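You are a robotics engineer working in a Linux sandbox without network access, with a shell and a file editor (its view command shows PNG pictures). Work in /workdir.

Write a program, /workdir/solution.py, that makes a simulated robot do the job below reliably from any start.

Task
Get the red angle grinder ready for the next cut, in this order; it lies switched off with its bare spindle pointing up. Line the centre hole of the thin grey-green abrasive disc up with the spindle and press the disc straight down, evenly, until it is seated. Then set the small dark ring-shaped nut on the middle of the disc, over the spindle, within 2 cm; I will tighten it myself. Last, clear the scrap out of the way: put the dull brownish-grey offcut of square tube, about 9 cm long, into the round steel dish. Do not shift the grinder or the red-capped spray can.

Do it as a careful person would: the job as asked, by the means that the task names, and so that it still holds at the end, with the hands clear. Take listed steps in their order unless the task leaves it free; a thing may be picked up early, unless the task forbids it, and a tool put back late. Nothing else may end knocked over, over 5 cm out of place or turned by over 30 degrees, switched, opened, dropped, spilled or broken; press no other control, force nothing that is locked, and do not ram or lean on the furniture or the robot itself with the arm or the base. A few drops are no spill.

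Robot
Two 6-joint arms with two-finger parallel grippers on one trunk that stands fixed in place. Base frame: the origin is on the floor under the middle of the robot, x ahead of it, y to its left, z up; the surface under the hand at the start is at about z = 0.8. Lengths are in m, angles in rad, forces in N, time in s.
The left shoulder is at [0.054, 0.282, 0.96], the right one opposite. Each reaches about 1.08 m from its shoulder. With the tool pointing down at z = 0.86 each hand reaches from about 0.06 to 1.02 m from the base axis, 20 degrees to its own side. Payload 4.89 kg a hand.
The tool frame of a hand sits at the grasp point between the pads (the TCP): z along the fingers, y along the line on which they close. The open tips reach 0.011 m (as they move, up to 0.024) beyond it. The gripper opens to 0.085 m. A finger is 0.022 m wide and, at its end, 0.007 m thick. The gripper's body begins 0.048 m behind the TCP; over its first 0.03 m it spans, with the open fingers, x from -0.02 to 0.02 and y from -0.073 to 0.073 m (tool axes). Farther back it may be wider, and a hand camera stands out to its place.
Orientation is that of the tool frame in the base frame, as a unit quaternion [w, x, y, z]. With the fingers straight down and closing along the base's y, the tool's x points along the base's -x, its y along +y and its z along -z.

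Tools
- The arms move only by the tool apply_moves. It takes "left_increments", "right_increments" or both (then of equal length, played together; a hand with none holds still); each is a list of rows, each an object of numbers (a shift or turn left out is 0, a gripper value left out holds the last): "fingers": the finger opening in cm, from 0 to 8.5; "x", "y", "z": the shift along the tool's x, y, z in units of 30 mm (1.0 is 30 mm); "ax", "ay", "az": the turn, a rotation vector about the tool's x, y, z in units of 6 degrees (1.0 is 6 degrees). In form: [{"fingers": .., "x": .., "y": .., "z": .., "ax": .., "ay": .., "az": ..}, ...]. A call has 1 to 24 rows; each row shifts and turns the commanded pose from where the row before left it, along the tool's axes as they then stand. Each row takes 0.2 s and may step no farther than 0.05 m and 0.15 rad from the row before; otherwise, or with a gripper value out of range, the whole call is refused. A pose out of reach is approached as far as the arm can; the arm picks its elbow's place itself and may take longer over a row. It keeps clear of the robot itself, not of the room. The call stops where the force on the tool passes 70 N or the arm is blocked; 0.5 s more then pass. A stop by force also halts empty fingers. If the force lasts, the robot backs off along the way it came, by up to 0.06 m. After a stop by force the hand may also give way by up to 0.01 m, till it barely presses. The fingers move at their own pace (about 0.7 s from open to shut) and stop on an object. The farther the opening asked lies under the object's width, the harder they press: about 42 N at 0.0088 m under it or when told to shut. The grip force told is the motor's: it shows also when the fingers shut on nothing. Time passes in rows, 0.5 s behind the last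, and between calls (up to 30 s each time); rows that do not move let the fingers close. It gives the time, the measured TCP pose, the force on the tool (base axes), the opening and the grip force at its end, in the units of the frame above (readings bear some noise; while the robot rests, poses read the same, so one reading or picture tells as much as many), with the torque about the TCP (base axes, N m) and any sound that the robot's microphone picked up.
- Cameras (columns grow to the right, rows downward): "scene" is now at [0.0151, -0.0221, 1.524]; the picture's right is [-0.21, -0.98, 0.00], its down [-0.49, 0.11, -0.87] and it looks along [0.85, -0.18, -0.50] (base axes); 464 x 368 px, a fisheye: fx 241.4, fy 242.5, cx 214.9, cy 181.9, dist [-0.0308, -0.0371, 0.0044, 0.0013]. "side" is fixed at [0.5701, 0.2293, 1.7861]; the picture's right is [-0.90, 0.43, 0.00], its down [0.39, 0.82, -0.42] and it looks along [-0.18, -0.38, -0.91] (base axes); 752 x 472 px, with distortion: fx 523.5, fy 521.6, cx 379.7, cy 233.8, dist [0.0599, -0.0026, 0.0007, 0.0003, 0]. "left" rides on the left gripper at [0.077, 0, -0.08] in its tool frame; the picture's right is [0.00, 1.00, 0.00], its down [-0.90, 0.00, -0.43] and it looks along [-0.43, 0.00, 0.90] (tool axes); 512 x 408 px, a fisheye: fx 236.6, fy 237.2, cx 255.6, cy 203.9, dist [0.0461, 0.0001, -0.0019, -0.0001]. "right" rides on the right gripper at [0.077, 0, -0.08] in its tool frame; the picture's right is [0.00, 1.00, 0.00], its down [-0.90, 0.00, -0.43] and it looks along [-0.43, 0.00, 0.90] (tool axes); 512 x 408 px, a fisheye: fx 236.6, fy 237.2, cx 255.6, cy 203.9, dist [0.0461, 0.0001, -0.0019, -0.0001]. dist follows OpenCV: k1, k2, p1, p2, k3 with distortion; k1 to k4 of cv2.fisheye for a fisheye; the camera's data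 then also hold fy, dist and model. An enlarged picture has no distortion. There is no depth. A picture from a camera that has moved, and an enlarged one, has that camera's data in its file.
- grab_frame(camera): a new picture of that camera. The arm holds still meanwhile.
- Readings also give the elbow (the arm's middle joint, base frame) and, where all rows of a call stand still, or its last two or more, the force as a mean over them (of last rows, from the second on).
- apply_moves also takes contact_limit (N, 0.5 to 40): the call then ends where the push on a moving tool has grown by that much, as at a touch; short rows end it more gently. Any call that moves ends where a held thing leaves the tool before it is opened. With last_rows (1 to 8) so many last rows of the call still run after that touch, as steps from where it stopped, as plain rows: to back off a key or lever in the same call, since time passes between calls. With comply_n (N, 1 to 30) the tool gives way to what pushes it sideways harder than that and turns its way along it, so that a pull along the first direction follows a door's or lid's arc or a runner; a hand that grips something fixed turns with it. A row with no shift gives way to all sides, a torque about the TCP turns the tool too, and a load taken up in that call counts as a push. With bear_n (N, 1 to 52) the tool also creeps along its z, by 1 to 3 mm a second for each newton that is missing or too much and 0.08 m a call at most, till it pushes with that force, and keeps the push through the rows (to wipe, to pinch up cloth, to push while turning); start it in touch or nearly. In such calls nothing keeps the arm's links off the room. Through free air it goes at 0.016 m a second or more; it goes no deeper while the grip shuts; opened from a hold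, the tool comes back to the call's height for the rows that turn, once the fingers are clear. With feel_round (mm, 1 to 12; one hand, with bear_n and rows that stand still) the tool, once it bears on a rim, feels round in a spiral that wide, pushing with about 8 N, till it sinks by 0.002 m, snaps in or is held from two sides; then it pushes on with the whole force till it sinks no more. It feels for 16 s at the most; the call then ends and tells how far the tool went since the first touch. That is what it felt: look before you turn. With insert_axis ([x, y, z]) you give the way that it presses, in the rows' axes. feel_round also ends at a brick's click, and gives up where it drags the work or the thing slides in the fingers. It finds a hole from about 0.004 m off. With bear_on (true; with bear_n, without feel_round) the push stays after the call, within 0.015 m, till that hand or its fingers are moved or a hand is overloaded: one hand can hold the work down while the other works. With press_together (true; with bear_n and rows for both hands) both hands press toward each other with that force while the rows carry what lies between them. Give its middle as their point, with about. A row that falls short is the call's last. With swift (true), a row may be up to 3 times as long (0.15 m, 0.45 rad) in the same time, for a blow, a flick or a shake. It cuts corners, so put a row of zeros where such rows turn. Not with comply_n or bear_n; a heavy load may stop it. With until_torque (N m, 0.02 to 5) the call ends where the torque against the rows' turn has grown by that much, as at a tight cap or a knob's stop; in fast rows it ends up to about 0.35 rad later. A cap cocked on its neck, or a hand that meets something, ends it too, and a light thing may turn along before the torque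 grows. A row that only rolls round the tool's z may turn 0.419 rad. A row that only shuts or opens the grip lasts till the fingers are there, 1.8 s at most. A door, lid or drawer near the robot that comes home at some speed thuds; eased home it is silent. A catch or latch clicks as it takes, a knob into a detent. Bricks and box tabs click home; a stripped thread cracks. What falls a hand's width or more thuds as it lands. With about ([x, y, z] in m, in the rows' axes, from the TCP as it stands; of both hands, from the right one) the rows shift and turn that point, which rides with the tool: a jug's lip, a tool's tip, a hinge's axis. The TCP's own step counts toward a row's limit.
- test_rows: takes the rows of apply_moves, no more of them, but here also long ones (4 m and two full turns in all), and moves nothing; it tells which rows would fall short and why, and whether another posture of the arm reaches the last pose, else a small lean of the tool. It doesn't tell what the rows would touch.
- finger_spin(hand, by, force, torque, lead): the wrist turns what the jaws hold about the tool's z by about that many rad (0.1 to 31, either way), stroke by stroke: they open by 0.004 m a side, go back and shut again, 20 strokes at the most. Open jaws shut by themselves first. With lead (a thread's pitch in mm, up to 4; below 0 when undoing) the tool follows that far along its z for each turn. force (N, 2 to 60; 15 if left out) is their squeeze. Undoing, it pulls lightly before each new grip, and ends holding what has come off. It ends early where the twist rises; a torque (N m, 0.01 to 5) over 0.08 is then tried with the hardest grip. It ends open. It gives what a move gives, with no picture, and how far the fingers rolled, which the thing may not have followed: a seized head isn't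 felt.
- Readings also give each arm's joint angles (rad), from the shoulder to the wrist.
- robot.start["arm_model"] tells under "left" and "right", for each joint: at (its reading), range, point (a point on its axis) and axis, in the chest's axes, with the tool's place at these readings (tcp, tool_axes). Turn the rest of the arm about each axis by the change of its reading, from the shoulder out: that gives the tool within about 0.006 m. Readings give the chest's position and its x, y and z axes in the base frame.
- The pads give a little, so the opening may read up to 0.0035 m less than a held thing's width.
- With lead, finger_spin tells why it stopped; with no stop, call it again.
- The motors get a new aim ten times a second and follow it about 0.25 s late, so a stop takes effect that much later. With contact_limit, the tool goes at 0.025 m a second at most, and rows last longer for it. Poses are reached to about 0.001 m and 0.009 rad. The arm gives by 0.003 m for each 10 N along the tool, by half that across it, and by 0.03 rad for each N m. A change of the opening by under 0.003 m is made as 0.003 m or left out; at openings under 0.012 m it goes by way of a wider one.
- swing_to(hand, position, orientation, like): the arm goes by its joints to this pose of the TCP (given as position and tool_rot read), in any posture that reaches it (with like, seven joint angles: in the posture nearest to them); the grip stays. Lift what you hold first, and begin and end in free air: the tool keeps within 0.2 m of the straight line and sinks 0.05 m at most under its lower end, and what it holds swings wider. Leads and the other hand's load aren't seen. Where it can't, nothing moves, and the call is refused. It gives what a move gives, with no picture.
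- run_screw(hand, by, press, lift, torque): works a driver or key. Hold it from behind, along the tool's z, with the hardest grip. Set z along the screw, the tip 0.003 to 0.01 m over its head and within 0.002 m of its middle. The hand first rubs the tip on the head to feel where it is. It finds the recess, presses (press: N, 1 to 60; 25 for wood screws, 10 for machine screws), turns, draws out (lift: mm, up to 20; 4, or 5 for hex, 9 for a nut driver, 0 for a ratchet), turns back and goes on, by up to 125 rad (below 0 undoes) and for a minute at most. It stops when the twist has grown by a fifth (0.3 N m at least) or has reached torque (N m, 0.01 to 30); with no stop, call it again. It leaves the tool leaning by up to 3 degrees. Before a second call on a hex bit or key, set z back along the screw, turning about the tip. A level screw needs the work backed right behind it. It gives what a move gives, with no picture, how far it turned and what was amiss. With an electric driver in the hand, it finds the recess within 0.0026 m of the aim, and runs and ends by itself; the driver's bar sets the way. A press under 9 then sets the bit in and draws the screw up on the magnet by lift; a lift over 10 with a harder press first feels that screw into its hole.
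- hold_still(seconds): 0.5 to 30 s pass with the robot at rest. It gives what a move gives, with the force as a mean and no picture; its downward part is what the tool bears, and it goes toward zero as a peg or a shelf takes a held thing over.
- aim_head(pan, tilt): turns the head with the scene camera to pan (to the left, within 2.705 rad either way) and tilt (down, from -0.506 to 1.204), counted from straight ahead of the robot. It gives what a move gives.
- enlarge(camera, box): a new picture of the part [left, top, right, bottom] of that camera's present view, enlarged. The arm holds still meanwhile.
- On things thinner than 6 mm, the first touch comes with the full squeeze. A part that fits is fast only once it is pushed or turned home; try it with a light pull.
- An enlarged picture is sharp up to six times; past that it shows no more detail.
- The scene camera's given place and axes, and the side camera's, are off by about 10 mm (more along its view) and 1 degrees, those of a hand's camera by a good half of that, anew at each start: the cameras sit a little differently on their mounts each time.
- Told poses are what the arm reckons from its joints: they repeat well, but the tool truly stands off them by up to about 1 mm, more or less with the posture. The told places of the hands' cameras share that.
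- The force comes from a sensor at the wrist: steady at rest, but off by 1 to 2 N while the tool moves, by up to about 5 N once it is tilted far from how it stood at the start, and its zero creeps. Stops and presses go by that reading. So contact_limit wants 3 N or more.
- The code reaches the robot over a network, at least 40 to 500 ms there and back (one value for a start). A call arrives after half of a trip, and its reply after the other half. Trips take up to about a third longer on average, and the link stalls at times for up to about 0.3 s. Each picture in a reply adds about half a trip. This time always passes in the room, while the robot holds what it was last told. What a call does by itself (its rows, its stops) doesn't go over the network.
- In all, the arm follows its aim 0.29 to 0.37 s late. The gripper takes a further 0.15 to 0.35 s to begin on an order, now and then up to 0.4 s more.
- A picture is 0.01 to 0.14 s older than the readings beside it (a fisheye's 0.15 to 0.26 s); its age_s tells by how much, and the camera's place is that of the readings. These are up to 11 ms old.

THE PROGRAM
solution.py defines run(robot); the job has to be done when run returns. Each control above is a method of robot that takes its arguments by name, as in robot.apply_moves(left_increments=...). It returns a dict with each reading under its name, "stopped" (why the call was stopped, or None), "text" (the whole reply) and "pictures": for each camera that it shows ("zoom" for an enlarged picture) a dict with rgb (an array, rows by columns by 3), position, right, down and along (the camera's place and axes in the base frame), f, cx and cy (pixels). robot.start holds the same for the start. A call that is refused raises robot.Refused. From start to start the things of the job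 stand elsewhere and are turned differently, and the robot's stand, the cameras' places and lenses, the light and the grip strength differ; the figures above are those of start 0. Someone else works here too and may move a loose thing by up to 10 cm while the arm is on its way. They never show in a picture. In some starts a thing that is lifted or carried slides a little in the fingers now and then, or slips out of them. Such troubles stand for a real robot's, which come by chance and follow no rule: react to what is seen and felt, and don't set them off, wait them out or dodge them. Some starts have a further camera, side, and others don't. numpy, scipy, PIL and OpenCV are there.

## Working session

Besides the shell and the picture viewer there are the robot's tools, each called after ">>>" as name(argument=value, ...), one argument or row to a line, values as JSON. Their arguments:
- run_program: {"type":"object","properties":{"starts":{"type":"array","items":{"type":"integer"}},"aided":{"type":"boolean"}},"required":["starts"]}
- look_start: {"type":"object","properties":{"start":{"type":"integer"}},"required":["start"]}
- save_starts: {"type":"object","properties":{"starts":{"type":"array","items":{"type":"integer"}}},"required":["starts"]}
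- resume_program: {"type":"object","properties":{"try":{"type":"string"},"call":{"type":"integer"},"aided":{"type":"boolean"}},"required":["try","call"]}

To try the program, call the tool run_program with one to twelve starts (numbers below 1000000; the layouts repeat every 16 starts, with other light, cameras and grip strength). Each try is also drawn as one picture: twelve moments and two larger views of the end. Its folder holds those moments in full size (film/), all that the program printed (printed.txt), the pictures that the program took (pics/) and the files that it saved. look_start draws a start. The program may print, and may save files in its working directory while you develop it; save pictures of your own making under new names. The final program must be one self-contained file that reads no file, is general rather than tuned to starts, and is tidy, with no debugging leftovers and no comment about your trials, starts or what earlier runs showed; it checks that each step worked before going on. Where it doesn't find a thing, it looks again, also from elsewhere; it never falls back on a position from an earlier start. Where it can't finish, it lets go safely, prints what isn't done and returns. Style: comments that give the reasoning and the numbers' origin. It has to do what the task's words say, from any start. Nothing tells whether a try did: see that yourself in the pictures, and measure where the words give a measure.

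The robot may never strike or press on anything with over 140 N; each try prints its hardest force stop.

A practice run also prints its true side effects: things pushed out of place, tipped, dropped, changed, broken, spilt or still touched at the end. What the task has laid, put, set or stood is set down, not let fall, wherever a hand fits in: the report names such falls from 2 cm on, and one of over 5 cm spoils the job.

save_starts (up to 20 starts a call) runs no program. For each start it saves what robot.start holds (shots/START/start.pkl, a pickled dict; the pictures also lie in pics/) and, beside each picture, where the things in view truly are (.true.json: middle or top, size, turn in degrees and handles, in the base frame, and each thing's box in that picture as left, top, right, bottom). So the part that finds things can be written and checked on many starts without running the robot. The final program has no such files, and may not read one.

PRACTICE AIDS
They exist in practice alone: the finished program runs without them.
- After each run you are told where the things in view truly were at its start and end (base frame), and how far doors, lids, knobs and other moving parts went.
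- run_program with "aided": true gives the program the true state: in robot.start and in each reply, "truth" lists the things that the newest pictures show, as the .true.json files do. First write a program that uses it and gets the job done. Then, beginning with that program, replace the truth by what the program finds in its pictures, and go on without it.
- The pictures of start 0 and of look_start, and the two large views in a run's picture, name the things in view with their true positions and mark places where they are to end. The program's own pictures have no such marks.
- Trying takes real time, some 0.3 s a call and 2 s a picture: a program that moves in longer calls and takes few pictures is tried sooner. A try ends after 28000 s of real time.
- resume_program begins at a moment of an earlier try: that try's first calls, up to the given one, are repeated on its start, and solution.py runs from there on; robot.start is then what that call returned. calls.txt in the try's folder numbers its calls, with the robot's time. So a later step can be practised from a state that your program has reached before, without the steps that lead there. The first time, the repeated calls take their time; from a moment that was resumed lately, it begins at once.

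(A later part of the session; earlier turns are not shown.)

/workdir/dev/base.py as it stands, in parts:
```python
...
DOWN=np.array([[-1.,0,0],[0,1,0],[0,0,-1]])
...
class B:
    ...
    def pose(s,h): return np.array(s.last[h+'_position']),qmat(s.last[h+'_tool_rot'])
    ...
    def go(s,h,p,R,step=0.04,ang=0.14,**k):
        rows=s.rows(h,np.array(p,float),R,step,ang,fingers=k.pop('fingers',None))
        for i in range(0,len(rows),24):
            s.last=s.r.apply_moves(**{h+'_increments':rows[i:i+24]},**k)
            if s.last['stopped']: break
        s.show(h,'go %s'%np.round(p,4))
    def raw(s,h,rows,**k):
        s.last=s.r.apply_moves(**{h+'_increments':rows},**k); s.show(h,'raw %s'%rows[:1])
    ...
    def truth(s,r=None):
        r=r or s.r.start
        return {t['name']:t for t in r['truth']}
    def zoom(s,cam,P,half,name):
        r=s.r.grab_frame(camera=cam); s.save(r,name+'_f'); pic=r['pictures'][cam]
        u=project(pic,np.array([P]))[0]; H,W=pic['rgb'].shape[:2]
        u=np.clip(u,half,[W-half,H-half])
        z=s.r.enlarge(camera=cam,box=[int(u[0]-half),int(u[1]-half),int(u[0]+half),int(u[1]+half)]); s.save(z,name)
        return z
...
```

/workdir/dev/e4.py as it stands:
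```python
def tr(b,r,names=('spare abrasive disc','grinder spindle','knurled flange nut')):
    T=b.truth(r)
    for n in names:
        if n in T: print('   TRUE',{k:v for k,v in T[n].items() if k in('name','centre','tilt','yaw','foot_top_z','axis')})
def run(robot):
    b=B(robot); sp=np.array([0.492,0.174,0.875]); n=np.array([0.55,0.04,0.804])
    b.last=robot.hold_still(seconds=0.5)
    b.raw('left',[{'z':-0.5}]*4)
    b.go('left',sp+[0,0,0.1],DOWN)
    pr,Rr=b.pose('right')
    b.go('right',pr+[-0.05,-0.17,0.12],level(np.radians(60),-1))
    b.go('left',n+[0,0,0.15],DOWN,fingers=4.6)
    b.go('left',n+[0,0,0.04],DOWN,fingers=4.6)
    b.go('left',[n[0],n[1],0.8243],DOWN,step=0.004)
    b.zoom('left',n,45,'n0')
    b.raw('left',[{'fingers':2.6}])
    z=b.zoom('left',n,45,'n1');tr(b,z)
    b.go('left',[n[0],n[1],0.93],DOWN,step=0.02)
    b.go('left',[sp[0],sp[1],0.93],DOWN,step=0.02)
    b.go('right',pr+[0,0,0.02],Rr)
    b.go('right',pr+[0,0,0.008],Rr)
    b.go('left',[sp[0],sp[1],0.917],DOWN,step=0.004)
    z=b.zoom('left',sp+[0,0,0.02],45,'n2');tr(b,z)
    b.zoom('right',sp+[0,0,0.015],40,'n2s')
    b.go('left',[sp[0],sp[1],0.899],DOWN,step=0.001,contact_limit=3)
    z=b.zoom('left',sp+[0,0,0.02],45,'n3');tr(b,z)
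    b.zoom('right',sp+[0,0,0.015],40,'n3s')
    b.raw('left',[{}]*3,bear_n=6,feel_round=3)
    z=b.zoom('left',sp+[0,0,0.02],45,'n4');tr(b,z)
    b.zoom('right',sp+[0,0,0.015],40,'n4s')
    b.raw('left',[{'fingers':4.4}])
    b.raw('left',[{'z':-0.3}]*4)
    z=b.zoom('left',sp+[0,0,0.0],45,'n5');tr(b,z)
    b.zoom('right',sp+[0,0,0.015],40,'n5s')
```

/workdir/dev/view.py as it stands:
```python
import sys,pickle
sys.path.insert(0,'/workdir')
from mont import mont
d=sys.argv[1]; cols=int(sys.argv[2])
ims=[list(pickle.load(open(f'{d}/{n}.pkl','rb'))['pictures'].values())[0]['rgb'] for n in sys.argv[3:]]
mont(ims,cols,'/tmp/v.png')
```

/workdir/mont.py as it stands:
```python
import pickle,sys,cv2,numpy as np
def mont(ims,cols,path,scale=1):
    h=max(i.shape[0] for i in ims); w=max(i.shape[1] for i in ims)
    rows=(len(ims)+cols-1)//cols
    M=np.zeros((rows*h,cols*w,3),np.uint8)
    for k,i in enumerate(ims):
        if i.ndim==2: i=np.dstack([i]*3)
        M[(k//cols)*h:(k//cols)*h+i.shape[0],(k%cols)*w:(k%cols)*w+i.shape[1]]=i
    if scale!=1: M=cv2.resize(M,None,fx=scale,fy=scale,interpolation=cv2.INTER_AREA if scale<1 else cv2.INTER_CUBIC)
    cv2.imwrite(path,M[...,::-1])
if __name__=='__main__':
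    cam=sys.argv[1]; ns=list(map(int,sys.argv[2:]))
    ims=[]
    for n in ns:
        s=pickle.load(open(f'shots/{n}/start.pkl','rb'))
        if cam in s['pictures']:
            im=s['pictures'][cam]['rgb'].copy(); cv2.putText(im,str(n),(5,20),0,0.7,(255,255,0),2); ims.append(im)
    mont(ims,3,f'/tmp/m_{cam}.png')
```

```bash
cd /workdir/dev; cat ../runs/005_start0/printed.txt | cut -c1-420; python3 view.py ../runs/005_start0 4 n0 n1 n2 n2s n3 n3s n4 n4s n5 n5s
```

```text
raw [{'z': -0.5}] left [0.4919, 0.1753, 0.9583] [0.001, 0.0, 1.0, 0.0] F [0.0, -0.1, -0.3] T [0.0, 0.0, -0.01] op 0.0195 0.1 q [0.243, 0.073, 0.0, 1.984, 2.061, 1.573, 0.243] None 73.5 []
go [0.492 0.174 0.975] left [0.4925, 0.1739, 0.9743] [0.001, 0.0, 1.0, 0.001] F [0.1, 0.1, -0.2] T [-0.02, 0.02, -0.02] op 0.0195 0.0 q [0.244, 0.059, 0.0, 1.955, 2.014, 1.573, 0.244] None 74.4 []
go [ 0.4323 -0.1181  0.9981] right [0.4319, -0.118, 0.998] [-0.682, 0.684, -0.185, 0.183] F [4.5, 2.7, 0.7] T [-0.04, 0.07, 0.33] op 0.0121 0.1 q [-0.171, -0.089, 0.0, 2.471, 0.801, -0.354, 1.564] None 76.3 []
go [0.55  0.04  0.954] left [0.55, 0.0403, 0.9533] [-0.001, 0.0, 1.0, 0.003] F [-0.1, 0.7, 0.5] T [-0.1, 0.0, 0.0] op 0.0456 0.0 q [0.443, 0.36, 0.0, 1.639, 1.993, 1.574, 0.443] None 78.0 []
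go [0.55  0.04  0.844] left [0.5497, 0.0401, 0.8447] [0.0, 0.0, 1.0, -0.002] F [-0.3, 0.2, 0.1] T [-0.03, -0.03, 0.01] op 0.0456 0.1 q [0.44, 0.492, 0.0, 1.763, 2.258, 1.567, 0.44] None 79.3 []
go [0.55   0.04   0.8243] left [0.5502, 0.0399, 0.8237] [0.001, 0.0, 1.0, 0.002] F [0.3, 0.3, 0.4] T [-0.04, 0.05, 0.01] op 0.0456 0.1 q [0.443, 0.527, 0.0, 1.773, 2.3, 1.576, 0.443] None 81.2 []
raw [{'fingers': 2.6}] left [0.5503, 0.0399, 0.8239] [0.001, 0.0, 1.0, 0.002] F [0.3, 0.3, 0.6] T [-0.05, 0.05, 0.02] op 0.0257 0.1 q [0.443, 0.527, 0.0, 1.773, 2.302, 1.576, 0.443] None 82.8 []
   TRUE {'name': 'spare abrasive disc', 'centre': [0.492, 0.175, 0.877], 'yaw': 141.0, 'tilt': 1, 'foot_top_z': [0.874, 0.879]}
   TRUE {'name': 'grinder spindle', 'centre': [0.492, 0.175, 0.875], 'axis': [0.0, 0.02, 1.0]}
   TRUE {'name': 'knurled flange nut', 'centre': [0.619, -0.001, 0.804], 'yaw': 77.0, 'tilt': 0, 'foot_top_z': [0.8, 0.807]}
go [0.55 0.04 0.93] left [0.5502, 0.04, 0.9298] [-0.002, 0.0, 1.0, -0.002] F [-0.1, 0.1, -0.3] T [-0.02, 0.0, 0.0] op 0.0257 0.1 q [0.44, 0.382, 0.0, 1.672, 2.053, 1.567, 0.44] None 85.0 []
go [0.492 0.174 0.93 ] left [0.492, 0.1742, 0.9308] [0.001, 0.0, 1.0, 0.0] F [-0.7, 0.0, 0.4] T [0.0, -0.1, 0.01] op 0.0257 0.0 q [0.244, 0.112, 0.0, 2.025, 2.136, 1.571, 0.244] None 87.3 []
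go [0.4823 0.0519 0.8981] right [0.4824, 0.0516, 0.8984] [-0.706, 0.707, -0.028, 0.027] F [5.2, 2.5, 0.6] T [-0.08, 0.01, 0.72] op 0.0121 0.1 q [0.227, 0.553, 0.0, 1.986, 0.96, -0.305, 1.566] None 89.2 []
go [0.4823 0.0519 0.8861] right [0.4826, 0.0516, 0.8858] [-0.705, 0.708, -0.029, 0.028] F [4.8, 2.6, 0.7] T [-0.08, 0.03, 0.65] op 0.0121 0.1 q [0.227, 0.579, 0.0, 1.99, 0.986, -0.307, 1.562] None 90.2 []
go [0.492 0.174 0.917] left [0.4917, 0.1738, 0.9165] [0.0, 0.0, 1.0, 0.001] F [-0.4, 0.5, 0.5] T [-0.07, -0.06, 0.0] op 0.0257 0.1 q [0.246, 0.133, 0.0, 2.042, 2.175, 1.573, 0.246] None 91.7 []
   TRUE {'name': 'spare abrasive disc', 'centre': [0.492, 0.175, 0.877], 'yaw': 141.0, 'tilt': 1, 'foot_top_z': [0.874, 0.879]}
   TRUE {'name': 'grinder spindle', 'centre': [0.492, 0.175, 0.875], 'axis': [0.0, 0.02, 1.0]}
   TRUE {'name': 'knurled flange nut', 'centre': [0.619, -0.001, 0.804], 'yaw': 77.0, 'tilt': 0, 'foot_top_z': [0.8, 0.807]}
go [0.492 0.174 0.899] left [0.492, 0.1737, 0.9019] [0.0, 0.0, 1.0, 0.001] F [0.2, 0.6, 0.5] T [-0.1, 0.02, 0.01] op 0.0257 0.3 q [0.246, 0.157, 0.0, 2.059, 2.217, 1.573, 0.246] stopped in row 18 (left hand): the force on the tool changed by as much as was asked; the commanded pose now lies on the row's line, as far along as the tool got 96.6 ["stopped in row 18 (left hand): the force on the tool changed by as much a
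   TRUE {'name': 'spare abrasive disc', 'centre': [0.492, 0.175, 0.877], 'yaw': 141.0, 'tilt': 1, 'foot_top_z': [0.875, 0.879]}
   TRUE {'name': 'grinder spindle', 'centre': [0.492, 0.175, 0.875], 'axis': [0.0, 0.01, 1.0]}
   TRUE {'name': 'knurled flange nut', 'centre': [0.619, -0.001, 0.804], 'yaw': 77.0, 'tilt': 0, 'foot_top_z': [0.8, 0.807]}
raw [{}] left [0.493, 0.1715, 0.9017] [0.003, 0.011, 1.0, 0.0] F [1.9, 1.8, 6.7] T [0.09, -0.06, -0.01] op 0.026 1.5 q [0.25, 0.157, 0.0, 2.061, 2.225, 1.573, 0.229] None 114.5 ['the left tool went since the first touch: [0.0005, -0.0022, 0.0001]']
   TRUE {'name': 'spare abrasive disc', 'centre': [0.492, 0.172, 0.877], 'yaw': -144.0, 'tilt': 1, 'foot_top_z': [0.874, 0.88]}
   TRUE {'name': 'grinder spindle', 'centre': [0.492, 0.172, 0.875], 'axis': [0.0, -0.03, 1.0]}
   TRUE {'name': 'knurled flange nut', 'centre': [0.619, -0.001, 0.804], 'yaw': 77.0, 'tilt': 0, 'foot_top_z': [0.8, 0.807]}
raw [{'fingers': 4.4}] left [0.4929, 0.1715, 0.9018] [0.003, 0.011, 1.0, 0.001] F [-0.3, 0.0, 0.3] T [0.0, -0.03, 0.0] op 0.0437 0.1 q [0.251, 0.157, 0.0, 2.061, 2.225, 1.574, 0.229] None 117.0 []
raw [{'z': -0.3}] left [0.4908, 0.1709, 0.9352] [0.003, 0.003, 1.0, 0.001] F [0.3, -0.1, 0.0] T [0.02, 0.04, 0.0] op 0.0437 0.0 q [0.253, 0.105, 0.0, 2.019, 2.131, 1.574, 0.25] None 118.5 []
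   TRUE {'name': 'spare abrasive disc', 'centre': [0.492, 0.172, 0.877], 'yaw': -143.0, 'tilt': 2, 'foot_top_z': [0.874, 0.88]}
   TRUE {'name': 'grinder spindle', 'centre': [0.492, 0.172, 0.875], 'axis': [0.0, -0.03, 1.0]}
   TRUE {'name': 'knurled flange nut', 'centre': [0.619, -0.001, 0.804], 'yaw': 77.0, 'tilt': 0, 'foot_top_z': [0.8, 0.807]}
```

View /tmp/v.png

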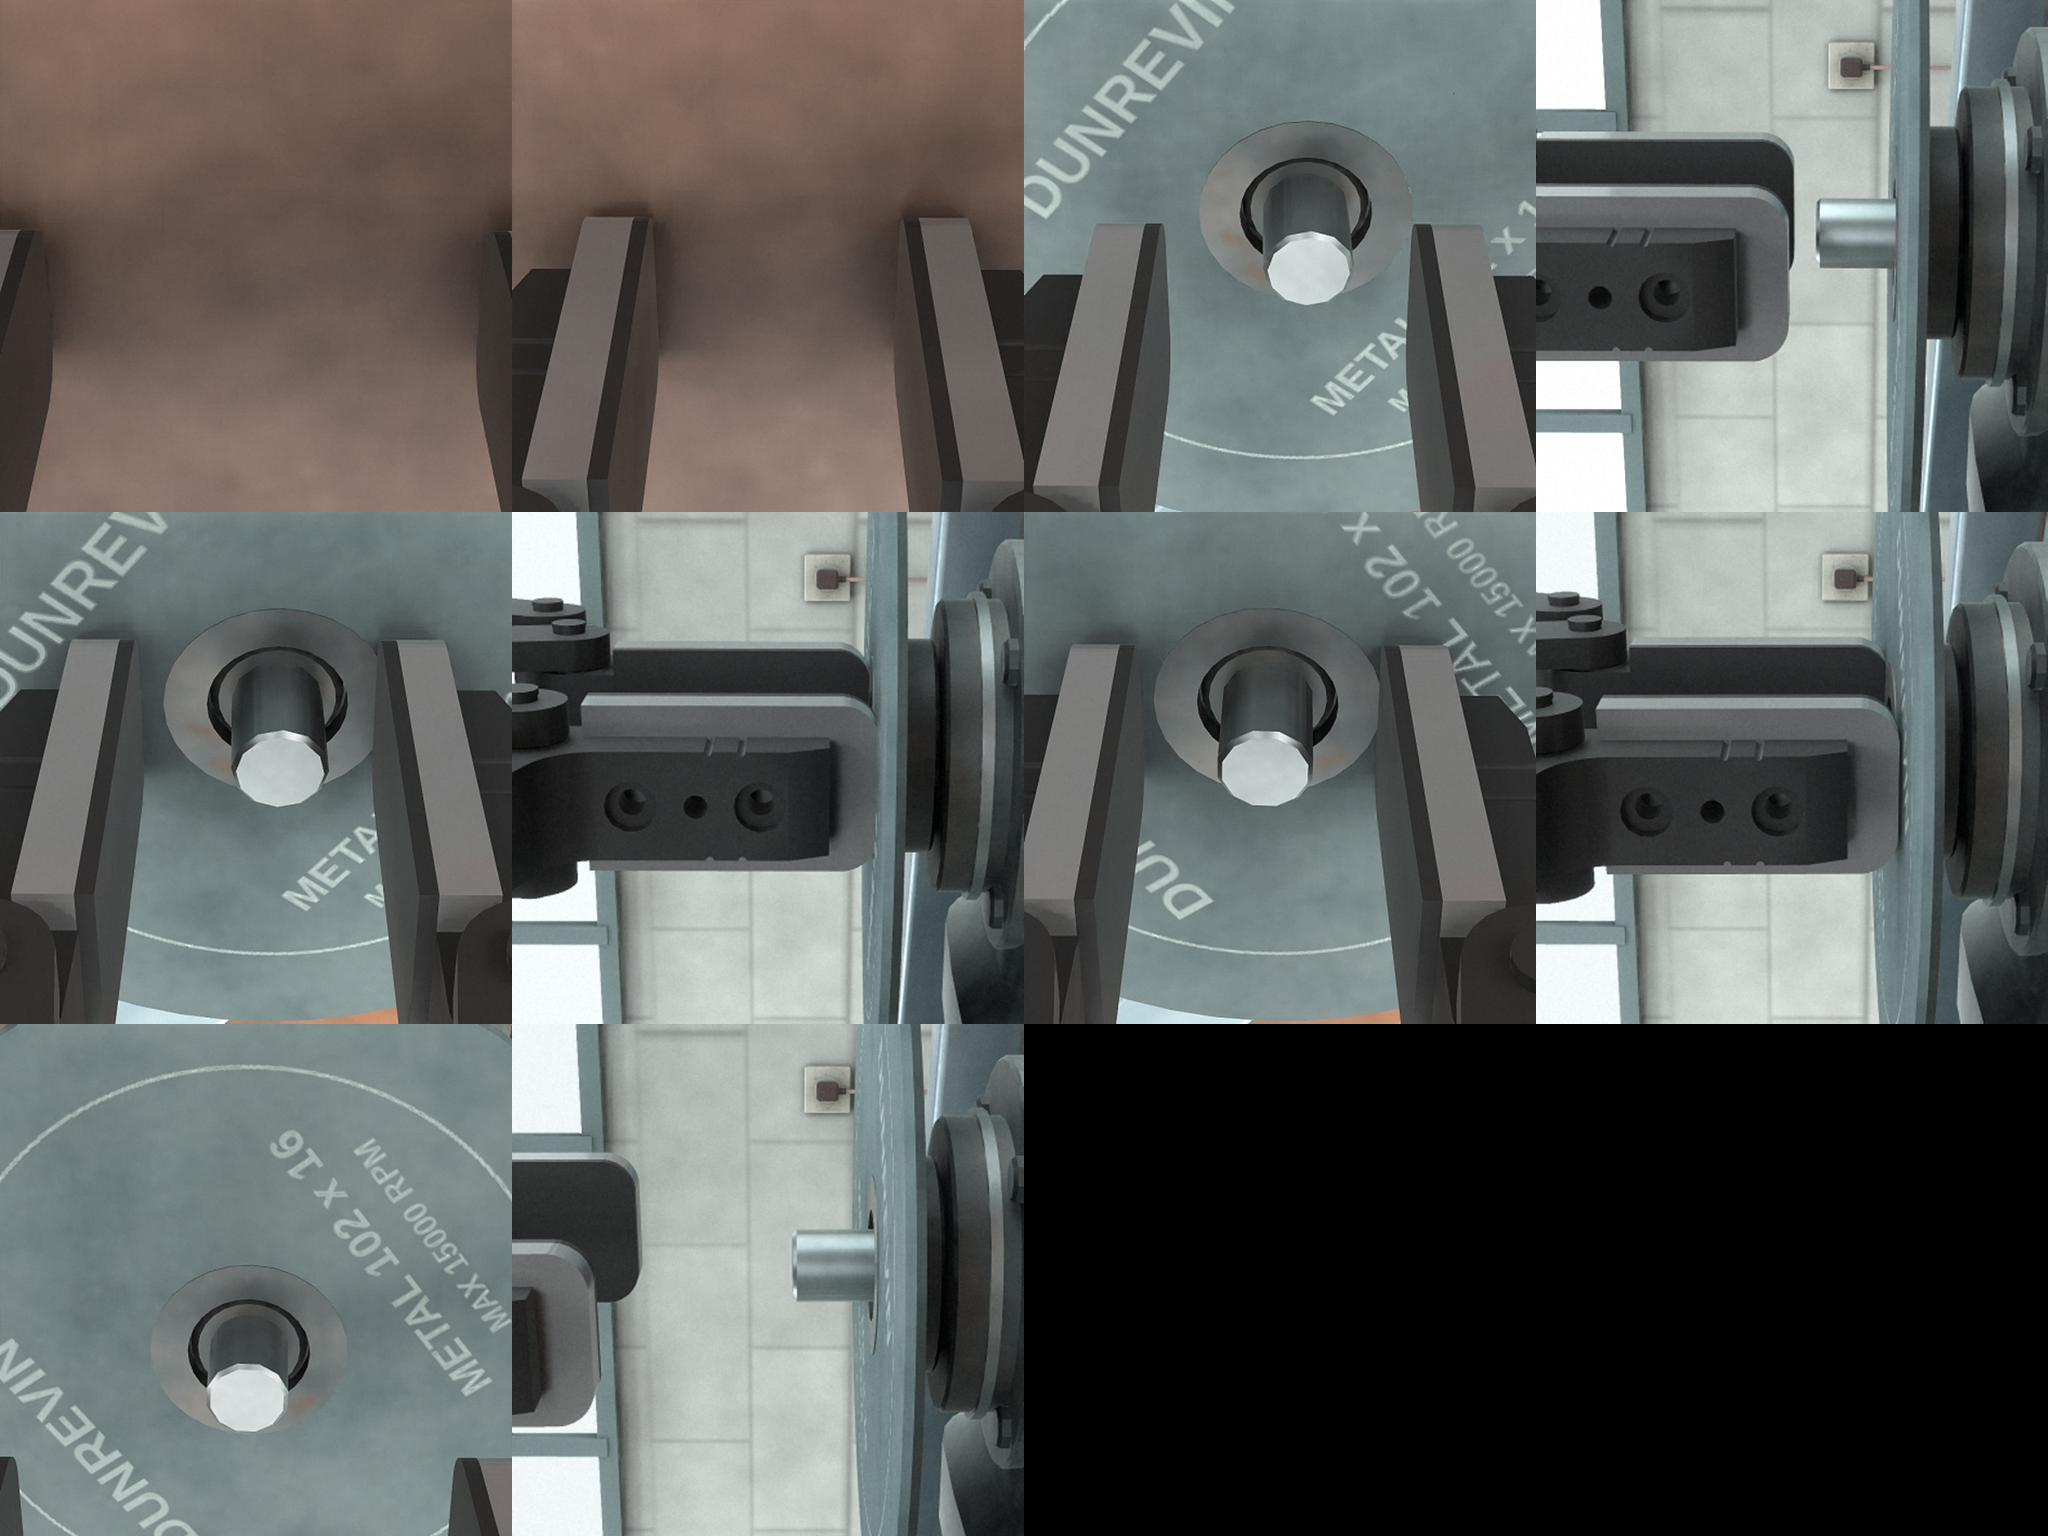

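```bash
cd /workdir/dev && python3 - <<'E'
s=open('e4.py').read()
s=s.replace("""    b.go('left',n+[0,0,0.04],DOWN,fingers=4.6)
""","""    b.go('left',n+[0,0,0.08],DOWN,fingers=4.6)
    z=robot.grab_frame(camera='left'); tr(b,z); n=np.array(b.truth(z)['knurled flange nut']['centre'])
    b.go('left',n+[0,0,0.04],DOWN,fingers=4.6)
    z=robot.grab_frame(camera='left'); tr(b,z); n=np.array(b.truth(z)['knurled flange nut']['centre'])
    b.go('left',n+[0,0,0.04],DOWN,fingers=4.6)
""").replace("[0.492,0.174,0.875]","[0.492,0.1748,0.875]").replace("    b.raw('left',[{}]*3,bear_n=6,feel_round=3)\n","    if b.pose('left')[0][2]>0.906: b.raw('left',[{}]*3,bear_n=6,feel_round=3)\n")
open('e4.py','w').write(s)
E
cat base.py e4.py > ../solution.py
```

```text
(no output)
```

>>> resume_program(
  try="004_start0",
  call=72,
  aided=true,
)

```text
start 0: the program ran to its end; ended at 119 s after 41 calls; force stops 0; side effects: none; picture: runs/006_start0/film.png
truly, at the start (base frame, m): grinder spindle middle [0.492, 0.175, 0.875], turned to -0.0 degrees (shut 0.0, open 360.0); knurled flange nut middle [0.55, 0.04, 0.804], turned 90.0 degrees; spare abrasive disc middle [0.67, -0.1, 1.0], turned 90.0 degrees; dull tube offcut middle [0.4, -0.014, 0.81], turned 90.0 degrees; steel parts dish middle [0.371, -0.288, 0.821], turned -87.0 degrees; lid middle [0.67, -0.1, 0.973], turned 90.0 degrees; marked wedge middle [0.665, 0.319, 0.838], turned 152.0 degrees; spindle lock button middle [0.524, 0.173, 0.842], slid to -0.0 (shut 0.0, open 0.004); welded chair frame middle [0.726, 0.276, 0.813], turned 138.0 degrees; tape measure middle [0.521, -0.218, 0.818], turned 113.0 degrees; spray can middle [0.67, -0.1, 0.889], turned 90.0 degrees; tape hook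 middle [0.568, -0.244, 0.818], slid to -0.0 (shut 0.0, open 1.0); grinder switch middle [0.394, 0.213, 0.83], slid to 0.0 (shut 0.0, open 0.013); angle grinder middle [0.371, 0.181, 0.834], turned -3.0 degrees; earth clamp middle [0.727, -0.385, 0.909], turned 96.0 degrees; earth clamp lever middle [0.733, -0.433, 0.926], turned to -0.3 degrees (shut -4.0, open 36.0)
truly, at the end (base frame, m): grinder spindle middle [0.492, 0.175, 0.875], turned to 57.1 degrees (shut 0.0, open 360.0); knurled flange nut middle [0.505, 0.175, 0.889], turned 79.0 degrees; spare abrasive disc middle [0.492, 0.175, 0.877], turned -162.0 degrees; dull tube offcut middle [0.4, -0.014, 0.81], turned 90.0 degrees; steel parts dish middle [0.371, -0.288, 0.821], turned -87.0 degrees; spindle lock button middle [0.524, 0.173, 0.842], slid to -0.0 (shut 0.0, open 0.004); angle grinder middle [0.371, 0.181, 0.834], turned -3.0 degrees; grinder switch middle [0.394, 0.213, 0.83], slid to 0.0 (shut 0.0, open 0.013); wrist strap middle [0.494, -0.106, 0.803]; spray can middle [0.67, -0.1, 0.889], turned 90.0 degrees; marked wedge middle [0.665, 0.319, 0.838], turned 152.0 degrees; lid middle [0.67, -0.1, 0.973], turned 90.0 degrees; tape measure middle [0.521, -0.218, 0.818], turned 113.0 degrees; welded chair frame middle [0.726, 0.276, 0.813], turned 138.0 degrees; mains switch middle [0.272, 0.04, 0.655], turned to 90.0 degrees (shut 0.0, open 90.0); grinder plug middle [0.27, -0.07, 0.655], turned -90.0 degrees
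truly, parts that move: grinder spindle turns from 0 (shut) to 360 (open) degrees: -0 at the start, -0.1 to 57.1 on the way, 57.1 at the end; spindle lock button slides from 0 (shut) to 4 (open) mm: -0 at the start, -0 to -0 on the way, -0 at the end; tape hook slides from 0 (shut) to 1000 (open) mm: -0 at the start, -0 to -0 on the way, -0 at the end; grinder switch slides from 0 (shut) to 13 (open) mm: 0 at the start, 0 to 0 on the way, 0 at the end; earth clamp lever turns from -4 (shut) to 36 (open) degrees: -0.3 at the start, -0.3 to -0.3 on the way, -0.3 at the end; mains switch turns from 0 (shut) to 90 (open) degrees: 90 at the start, 90 to 90 on the way, 90 at the end
5, 0.877], 'yaw': 141.0, 'tilt': 1, 'foot_top_z': [0.874, 0.879]}
   TRUE {'name': 'grinder spindle', 'centre': [0.492, 0.175, 0.875], 'axis': [0.0, 0.02, 1.0]}
   TRUE {'name': 'knurled flange nut', 'centre': [0.502, 0.174, 0.896], 'yaw': 79.0, 'tilt': 0, 'foot_top_z': [0.892, 0.899]}
go [0.492  0.1748 0.899 ] left [0.4928, 0.1746, 0.9141] [0.001, 0.0, 1.0, -0.001] F [-0.3, 0.1, 0.9] T [-0.01, -0.02, 0.01] op 0.0313 20.6 q [0.243, 0.136, 0.0, 2.047, 2.185, 1.569, 0.243] stopped in row 6 (left hand): the force on the tool changed by as much as was asked; the commanded pose now lies on the row's line, as far along as the tool got 96.9 ["stopped in row 6 (left hand): the force on the tool changed by as much as was asked; the commanded pose now lies on the row's line, as far along as the tool got"]
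   TRUE {'name': 'spare abrasive disc', 'centre': [0.492, 0.175, 0.877], 'yaw': 141.0, 'tilt': 1, 'foot_top_z': [0.874, 0.879]}
   TRUE {'name': 'grinder spindle', 'centre': [0.492, 0.175, 0.875], 'axis': [0.0, 0.02, 1.0]}
   TRUE {'name': 'knurled flange nut', 'centre': [0.503, 0.174, 0.893], 'yaw': 79.0, 'tilt': 0, 'foot_top_z': [0.889, 0.897]}
raw [{}] left [0.4947, 0.1739, 0.9093] [0.005, 0.007, 1.0, 0.003] F [1.4, 0.0, 6.2] T [-0.03, -0.17, 0.01] op 0.0313 19.9 q [0.248, 0.147, 0.0, 2.051, 2.206, 1.58, 0.234] None 114.8 ['the left tool went since the first touch: [0.0021, -0.0006, -0.0045]']
   TRUE {'name': 'spare abrasive disc', 'centre': [0.492, 0.174, 0.877], 'yaw': -162.0, 'tilt': 0, 'foot_top_z': [0.876, 0.878]}
   TRUE {'name': 'grinder spindle', 'centre': [0.492, 0.174, 0.875], 'axis': [0.0, 0.0, 1.0]}
   TRUE {'name': 'knurled flange nut', 'centre': [0.505, 0.173, 0.889], 'yaw': 79.0, 'tilt': 29, 'foot_top_z': [0.876, 0.901]}
raw [{'fingers': 4.4}] left [0.4948, 0.174, 0.9094] [0.005, 0.006, 1.0, 0.004] F [-0.6, 0.3, 0.6] T [-0.05, -0.09, 0.0] op 0.0443 0.0 q [0.248, 0.147, 0.0, 2.051, 2.206, 1.58, 0.234] None 117.1 []
raw [{'z': -0.3}] left [0.4933, 0.1744, 0.9428] [0.001, 0.002, 1.0, 0.004] F [-0.2, 0.0, 0.3] T [0.0, -0.05, 0.0] op 0.0443 0.1 q [0.248, 0.099, 0.0, 2.002, 2.101, 1.58, 0.243] None 118.6 []
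   TRUE {'name': 'spare abrasive disc', 'centre': [0.492, 0.175, 0.877], 'yaw': -162.0, 'tilt': 1, 'foot_top_z': [0.874, 0.879]}
   TRUE {'name': 'grinder spindle', 'centre': [0.492, 0.175, 0.875], 'axis': [0.0, 0.02, 1.0]}
   TRUE {'name': 'knurled flange nut', 'centre': [0.505, 0.175, 0.889], 'yaw': 79.0, 'tilt': 30, 'foot_top_z': [0.876, 0.902]}
```

```bash
cd /workdir/dev; cat ../runs/006_start0/printed.txt | grep -v 'spare' | cut -c1-300; python3 view.py ../runs/006_start0 4 n0 n1 n2 n2s n3 n3s n4 n4s n5 n5s
```

```text
raw [{'z': -0.5}] left [0.4918, 0.1753, 0.9583] [0.001, 0.0, 1.0, 0.0] F [0.0, -0.1, -0.3] T [0.0, 0.0, -0.01] op 0.0195 0.1 q [0.243, 0.073, 0.0, 1.984, 2.061, 1.573, 0.243] None 73.5 []
go [0.492  0.1748 0.975 ] left [0.4921, 0.1744, 0.9743] [0.001, 0.0, 1.0, 0.0] F [0.1, 0.3, -0.1] T [-0.04, 0.02, -0.01] op 0.0195 0.0 q [0.244, 0.058, 0.0, 1.957, 2.014, 1.573, 0.244] None 74.4 []
go [ 0.4319 -0.1185  0.9981] right [0.4323, -0.1179, 0.9975] [-0.682, 0.684, -0.186, 0.184] F [4.4, 2.4, 0.7] T [-0.07, 0.08, 0.31] op 0.0121 0.0 q [-0.169, -0.089, 0.0, 2.471, 0.803, -0.36, 1.564] None 76.3 []
go [0.55  0.04  0.954] left [0.5502, 0.0395, 0.954] [-0.001, 0.0, 1.0, 0.002] F [-0.5, 0.8, 0.1] T [-0.11, -0.05, 0.01] op 0.0456 0.0 q [0.443, 0.36, 0.0, 1.637, 1.993, 1.574, 0.443] None 78.0 []
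go [0.55  0.04  0.884] left [0.5496, 0.0408, 0.8843] [-0.001, 0.0, 1.0, 0.002] F [0.1, 0.1, 0.0] T [-0.03, 0.02, 0.0] op 0.0456 0.2 q [0.442, 0.436, 0.0, 1.724, 2.159, 1.573, 0.442] None 79.1 []
   TRUE {'name': 'grinder spindle', 'centre': [0.492, 0.175, 0.875], 'axis': [0.0, 0.02, 1.0]}
   TRUE {'name': 'knurled flange nut', 'centre': [0.55, 0.04, 0.804], 'yaw': 90.0, 'tilt': 0, 'foot_top_z': [0.8, 0.807]}
go [0.55  0.04  0.844] left [0.5502, 0.0397, 0.8436] [0.002, 0.0, 1.0, -0.003] F [-0.3, 0.8, -0.4] T [-0.11, -0.04, 0.01] op 0.0456 0.1 q [0.44, 0.494, 0.0, 1.765, 2.264, 1.567, 0.442] None 80.4 []
   TRUE {'name': 'grinder spindle', 'centre': [0.492, 0.175, 0.875], 'axis': [0.0, 0.02, 1.0]}
   TRUE {'name': 'knurled flange nut', 'centre': [0.609, 0.005, 0.804], 'yaw': 77.0, 'tilt': 0, 'foot_top_z': [0.8, 0.807]}
go [0.609 0.005 0.844] left [0.6088, 0.0045, 0.8433] [-0.002, 0.0, 1.0, 0.0] F [-0.2, 0.5, 0.1] T [-0.1, -0.02, 0.0] op 0.0456 0.1 q [0.452, 0.628, 0.0, 1.531, 2.157, 1.569, 0.452] None 81.6 []
go [0.609  0.005  0.8243] left [0.6089, 0.0054, 0.8246] [-0.001, 0.0, 1.0, -0.001] F [0.2, 0.3, 0.3] T [-0.06, 0.03, 0.01] op 0.0456 0.1 q [0.45, 0.653, 0.0, 1.548, 2.199, 1.569, 0.45] None 83.3 []
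raw [{'fingers': 2.6}] left [0.609, 0.0052, 0.825] [0.001, 0.0, 1.0, 0.004] F [0.7, 0.0, 0.4] T [-0.04, 0.03, 0.01] op 0.0313 20.8 q [0.454, 0.653, 0.0, 1.545, 2.197, 1.578, 0.454] None 85.1 []
   TRUE {'name': 'grinder spindle', 'centre': [0.492, 0.175, 0.875], 'axis': [0.0, 0.02, 1.0]}
   TRUE {'name': 'knurled flange nut', 'centre': [0.619, 0.005, 0.804], 'yaw': 79.0, 'tilt': 0, 'foot_top_z': [0.8, 0.808]}
go [0.609 0.005 0.93 ] left [0.609, 0.0054, 0.9301] [0.0, 0.0, 1.0, -0.002] F [-0.6, 0.1, -0.3] T [-0.01, -0.09, -0.01] op 0.0313 19.6 q [0.45, 0.529, 0.0, 1.449, 1.979, 1.569, 0.45] None 87.3 []
go [0.492  0.1748 0.93  ] left [0.4922, 0.1753, 0.9291] [0.001, 0.0, 1.0, -0.002] F [0.5, -0.2, -0.1] T [0.04, 0.06, -0.01] op 0.0313 20.3 q [0.241, 0.112, 0.0, 2.028, 2.142, 1.567, 0.243] None 90.3 []
go [0.4819 0.0515 0.8981] right [0.4809, 0.0523, 0.8987] [-0.705, 0.708, -0.026, 0.026] F [5.1, 2.4, 0.8] T [-0.11, 0.02, 0.69] op 0.0121 0.1 q [0.227, 0.552, 0.0, 1.986, 0.956, -0.302, 1.562] None 92.2 []
go [0.4819 0.0515 0.8861] right [0.4828, 0.0507, 0.8862] [-0.705, 0.708, -0.027, 0.027] F [4.9, 2.6, 0.9] T [-0.11, 0.03, 0.68] op 0.0121 0.1 q [0.223, 0.579, 0.0, 1.986, 0.984, -0.3, 1.56] None 93.1 []
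go [0.492  0.1748 0.917 ] left [0.4923, 0.1748, 0.9168] [0.0, 0.0, 1.0, -0.002] F [-0.3, 0.0, -0.6] T [-0.02, -0.04, 0.01] op 0.0313 19.7 q [0.243, 0.131, 0.0, 2.044, 2.176, 1.567, 0.243] None 94.7 []
   TRUE {'name': 'grinder spindle', 'centre': [0.492, 0.175, 0.875], 'axis': [0.0, 0.02, 1.0]}
   TRUE {'name': 'knurled flange nut', 'centre': [0.502, 0.174, 0.896], 'yaw': 79.0, 'tilt': 0, 'foot_top_z': [0.892, 0.899]}
go [0.492  0.1748 0.899 ] left [0.4928, 0.1746, 0.9141] [0.001, 0.0, 1.0, -0.001] F [-0.3, 0.1, 0.9] T [-0.01, -0.02, 0.01] op 0.0313 20.6 q [0.243, 0.136, 0.0, 2.047, 2.185, 1.569, 0.243] stopped in row 6 (left hand): the force on the tool changed by as much as was asked; the commanded pose now lie
   TRUE {'name': 'grinder spindle', 'centre': [0.492, 0.175, 0.875], 'axis': [0.0, 0.02, 1.0]}
   TRUE {'name': 'knurled flange nut', 'centre': [0.503, 0.174, 0.893], 'yaw': 79.0, 'tilt': 0, 'foot_top_z': [0.889, 0.897]}
raw [{}] left [0.4947, 0.1739, 0.9093] [0.005, 0.007, 1.0, 0.003] F [1.4, 0.0, 6.2] T [-0.03, -0.17, 0.01] op 0.0313 19.9 q [0.248, 0.147, 0.0, 2.051, 2.206, 1.58, 0.234] None 114.8 ['the left tool went since the first touch: [0.0021, -0.0006, -0.0045]']
   TRUE {'name': 'grinder spindle', 'centre': [0.492, 0.174, 0.875], 'axis': [0.0, 0.0, 1.0]}
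   TRUE {'name': 'knurled flange nut', 'centre': [0.505, 0.173, 0.889], 'yaw': 79.0, 'tilt': 29, 'foot_top_z': [0.876, 0.901]}
raw [{'fingers': 4.4}] left [0.4948, 0.174, 0.9094] [0.005, 0.006, 1.0, 0.004] F [-0.6, 0.3, 0.6] T [-0.05, -0.09, 0.0] op 0.0443 0.0 q [0.248, 0.147, 0.0, 2.051, 2.206, 1.58, 0.234] None 117.1 []
raw [{'z': -0.3}] left [0.4933, 0.1744, 0.9428] [0.001, 0.002, 1.0, 0.004] F [-0.2, 0.0, 0.3] T [0.0, -0.05, 0.0] op 0.0443 0.1 q [0.248, 0.099, 0.0, 2.002, 2.101, 1.58, 0.243] None 118.6 []
   TRUE {'name': 'grinder spindle', 'centre': [0.492, 0.175, 0.875], 'axis': [0.0, 0.02, 1.0]}
   TRUE {'name': 'knurled flange nut', 'centre': [0.505, 0.175, 0.889], 'yaw': 79.0, 'tilt': 30, 'foot_top_z': [0.876, 0.902]}
```

View /tmp/v.png

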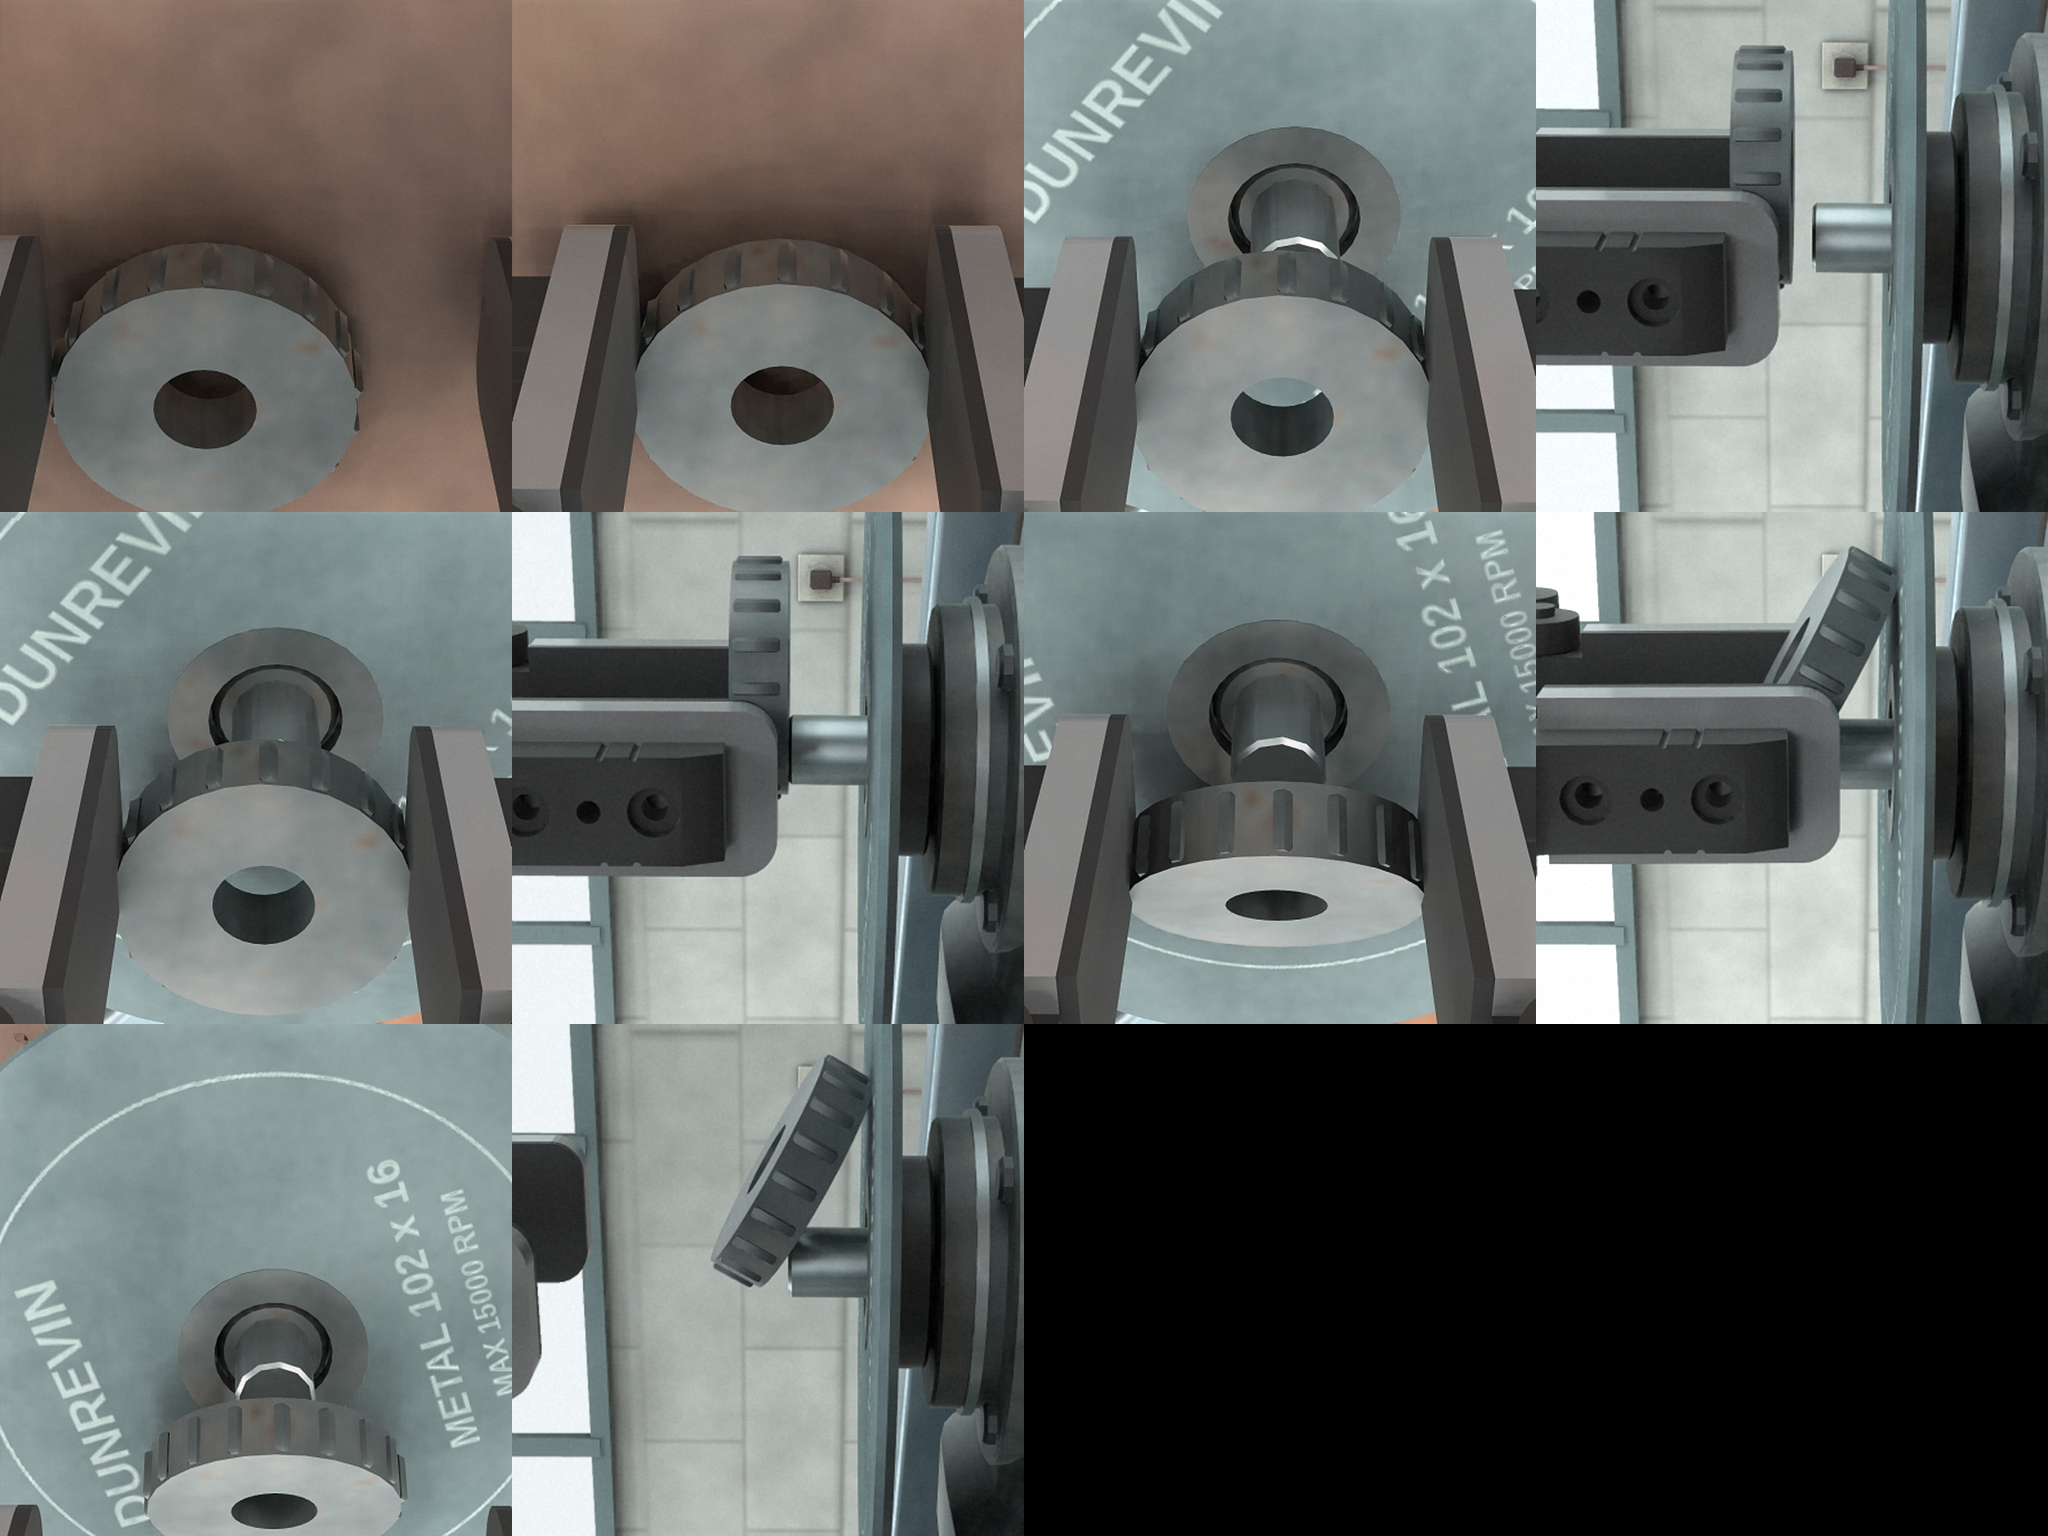

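```bash
cd /workdir/dev && grep -n . ../runs/006_start0/calls.txt | sed -n 90,102p; cat > e5.py <<'E'
def tr(b,r,names=('grinder spindle','knurled flange nut')):
    T=b.truth(r)
    for n in names:
        if n in T: print('   TRUE',{k:v for k,v in T[n].items() if k in('name','centre','tilt','yaw','foot_top_z','axis')})
def run(robot):
    b=B(robot); sp=np.array([0.492,0.1748,0.875])
    b.last=robot.hold_still(seconds=0.5)
    b.go('left',[0.4822,0.1752,0.9155],DOWN)
    z=b.zoom('left',sp+[0,0,0.02],45,'n2');tr(b,z)
    b.zoom('right',sp+[0,0,0.015],40,'n2s')
    b.raw('left',[{'z':0.001/0.03}]*17,contact_limit=3)
    z=b.zoom('left',sp+[0,0,0.02],45,'n3');tr(b,z)
    b.zoom('right',sp+[0,0,0.015],40,'n3s')
    if b.pose('left')[0][2]>0.906: b.raw('left',[{}]*3,bear_n=4,feel_round=2)
    z=b.zoom('left',sp+[0,0,0.02],45,'n4');tr(b,z)
    b.zoom('right',sp+[0,0,0.015],40,'n4s')
    b.raw('left',[{'fingers':4.4}])
    b.raw('left',[{'z':-0.3}]*4)
    z=b.zoom('left',sp+[0,0,0.0],45,'n5');tr(b,z)
    b.zoom('right',sp+[0,0,0.015],40,'n5s')
E
cat base.py e5.py > ../solution.py
```

```text
90:90 90.3 s apply_moves
91:91 92.2 s apply_moves
92:92 93.1 s apply_moves
93:93 94.7 s apply_moves
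94:94 94.7 s grab_frame
95:95 94.9 s enlarge
96:96 95.0 s grab_frame
97:97 95.2 s enlarge
98:98 96.9 s apply_moves
99:99 97.0 s grab_frame
100:100 97.2 s enlarge
101:101 97.3 s grab_frame
102:102 97.4 s enlarge
```

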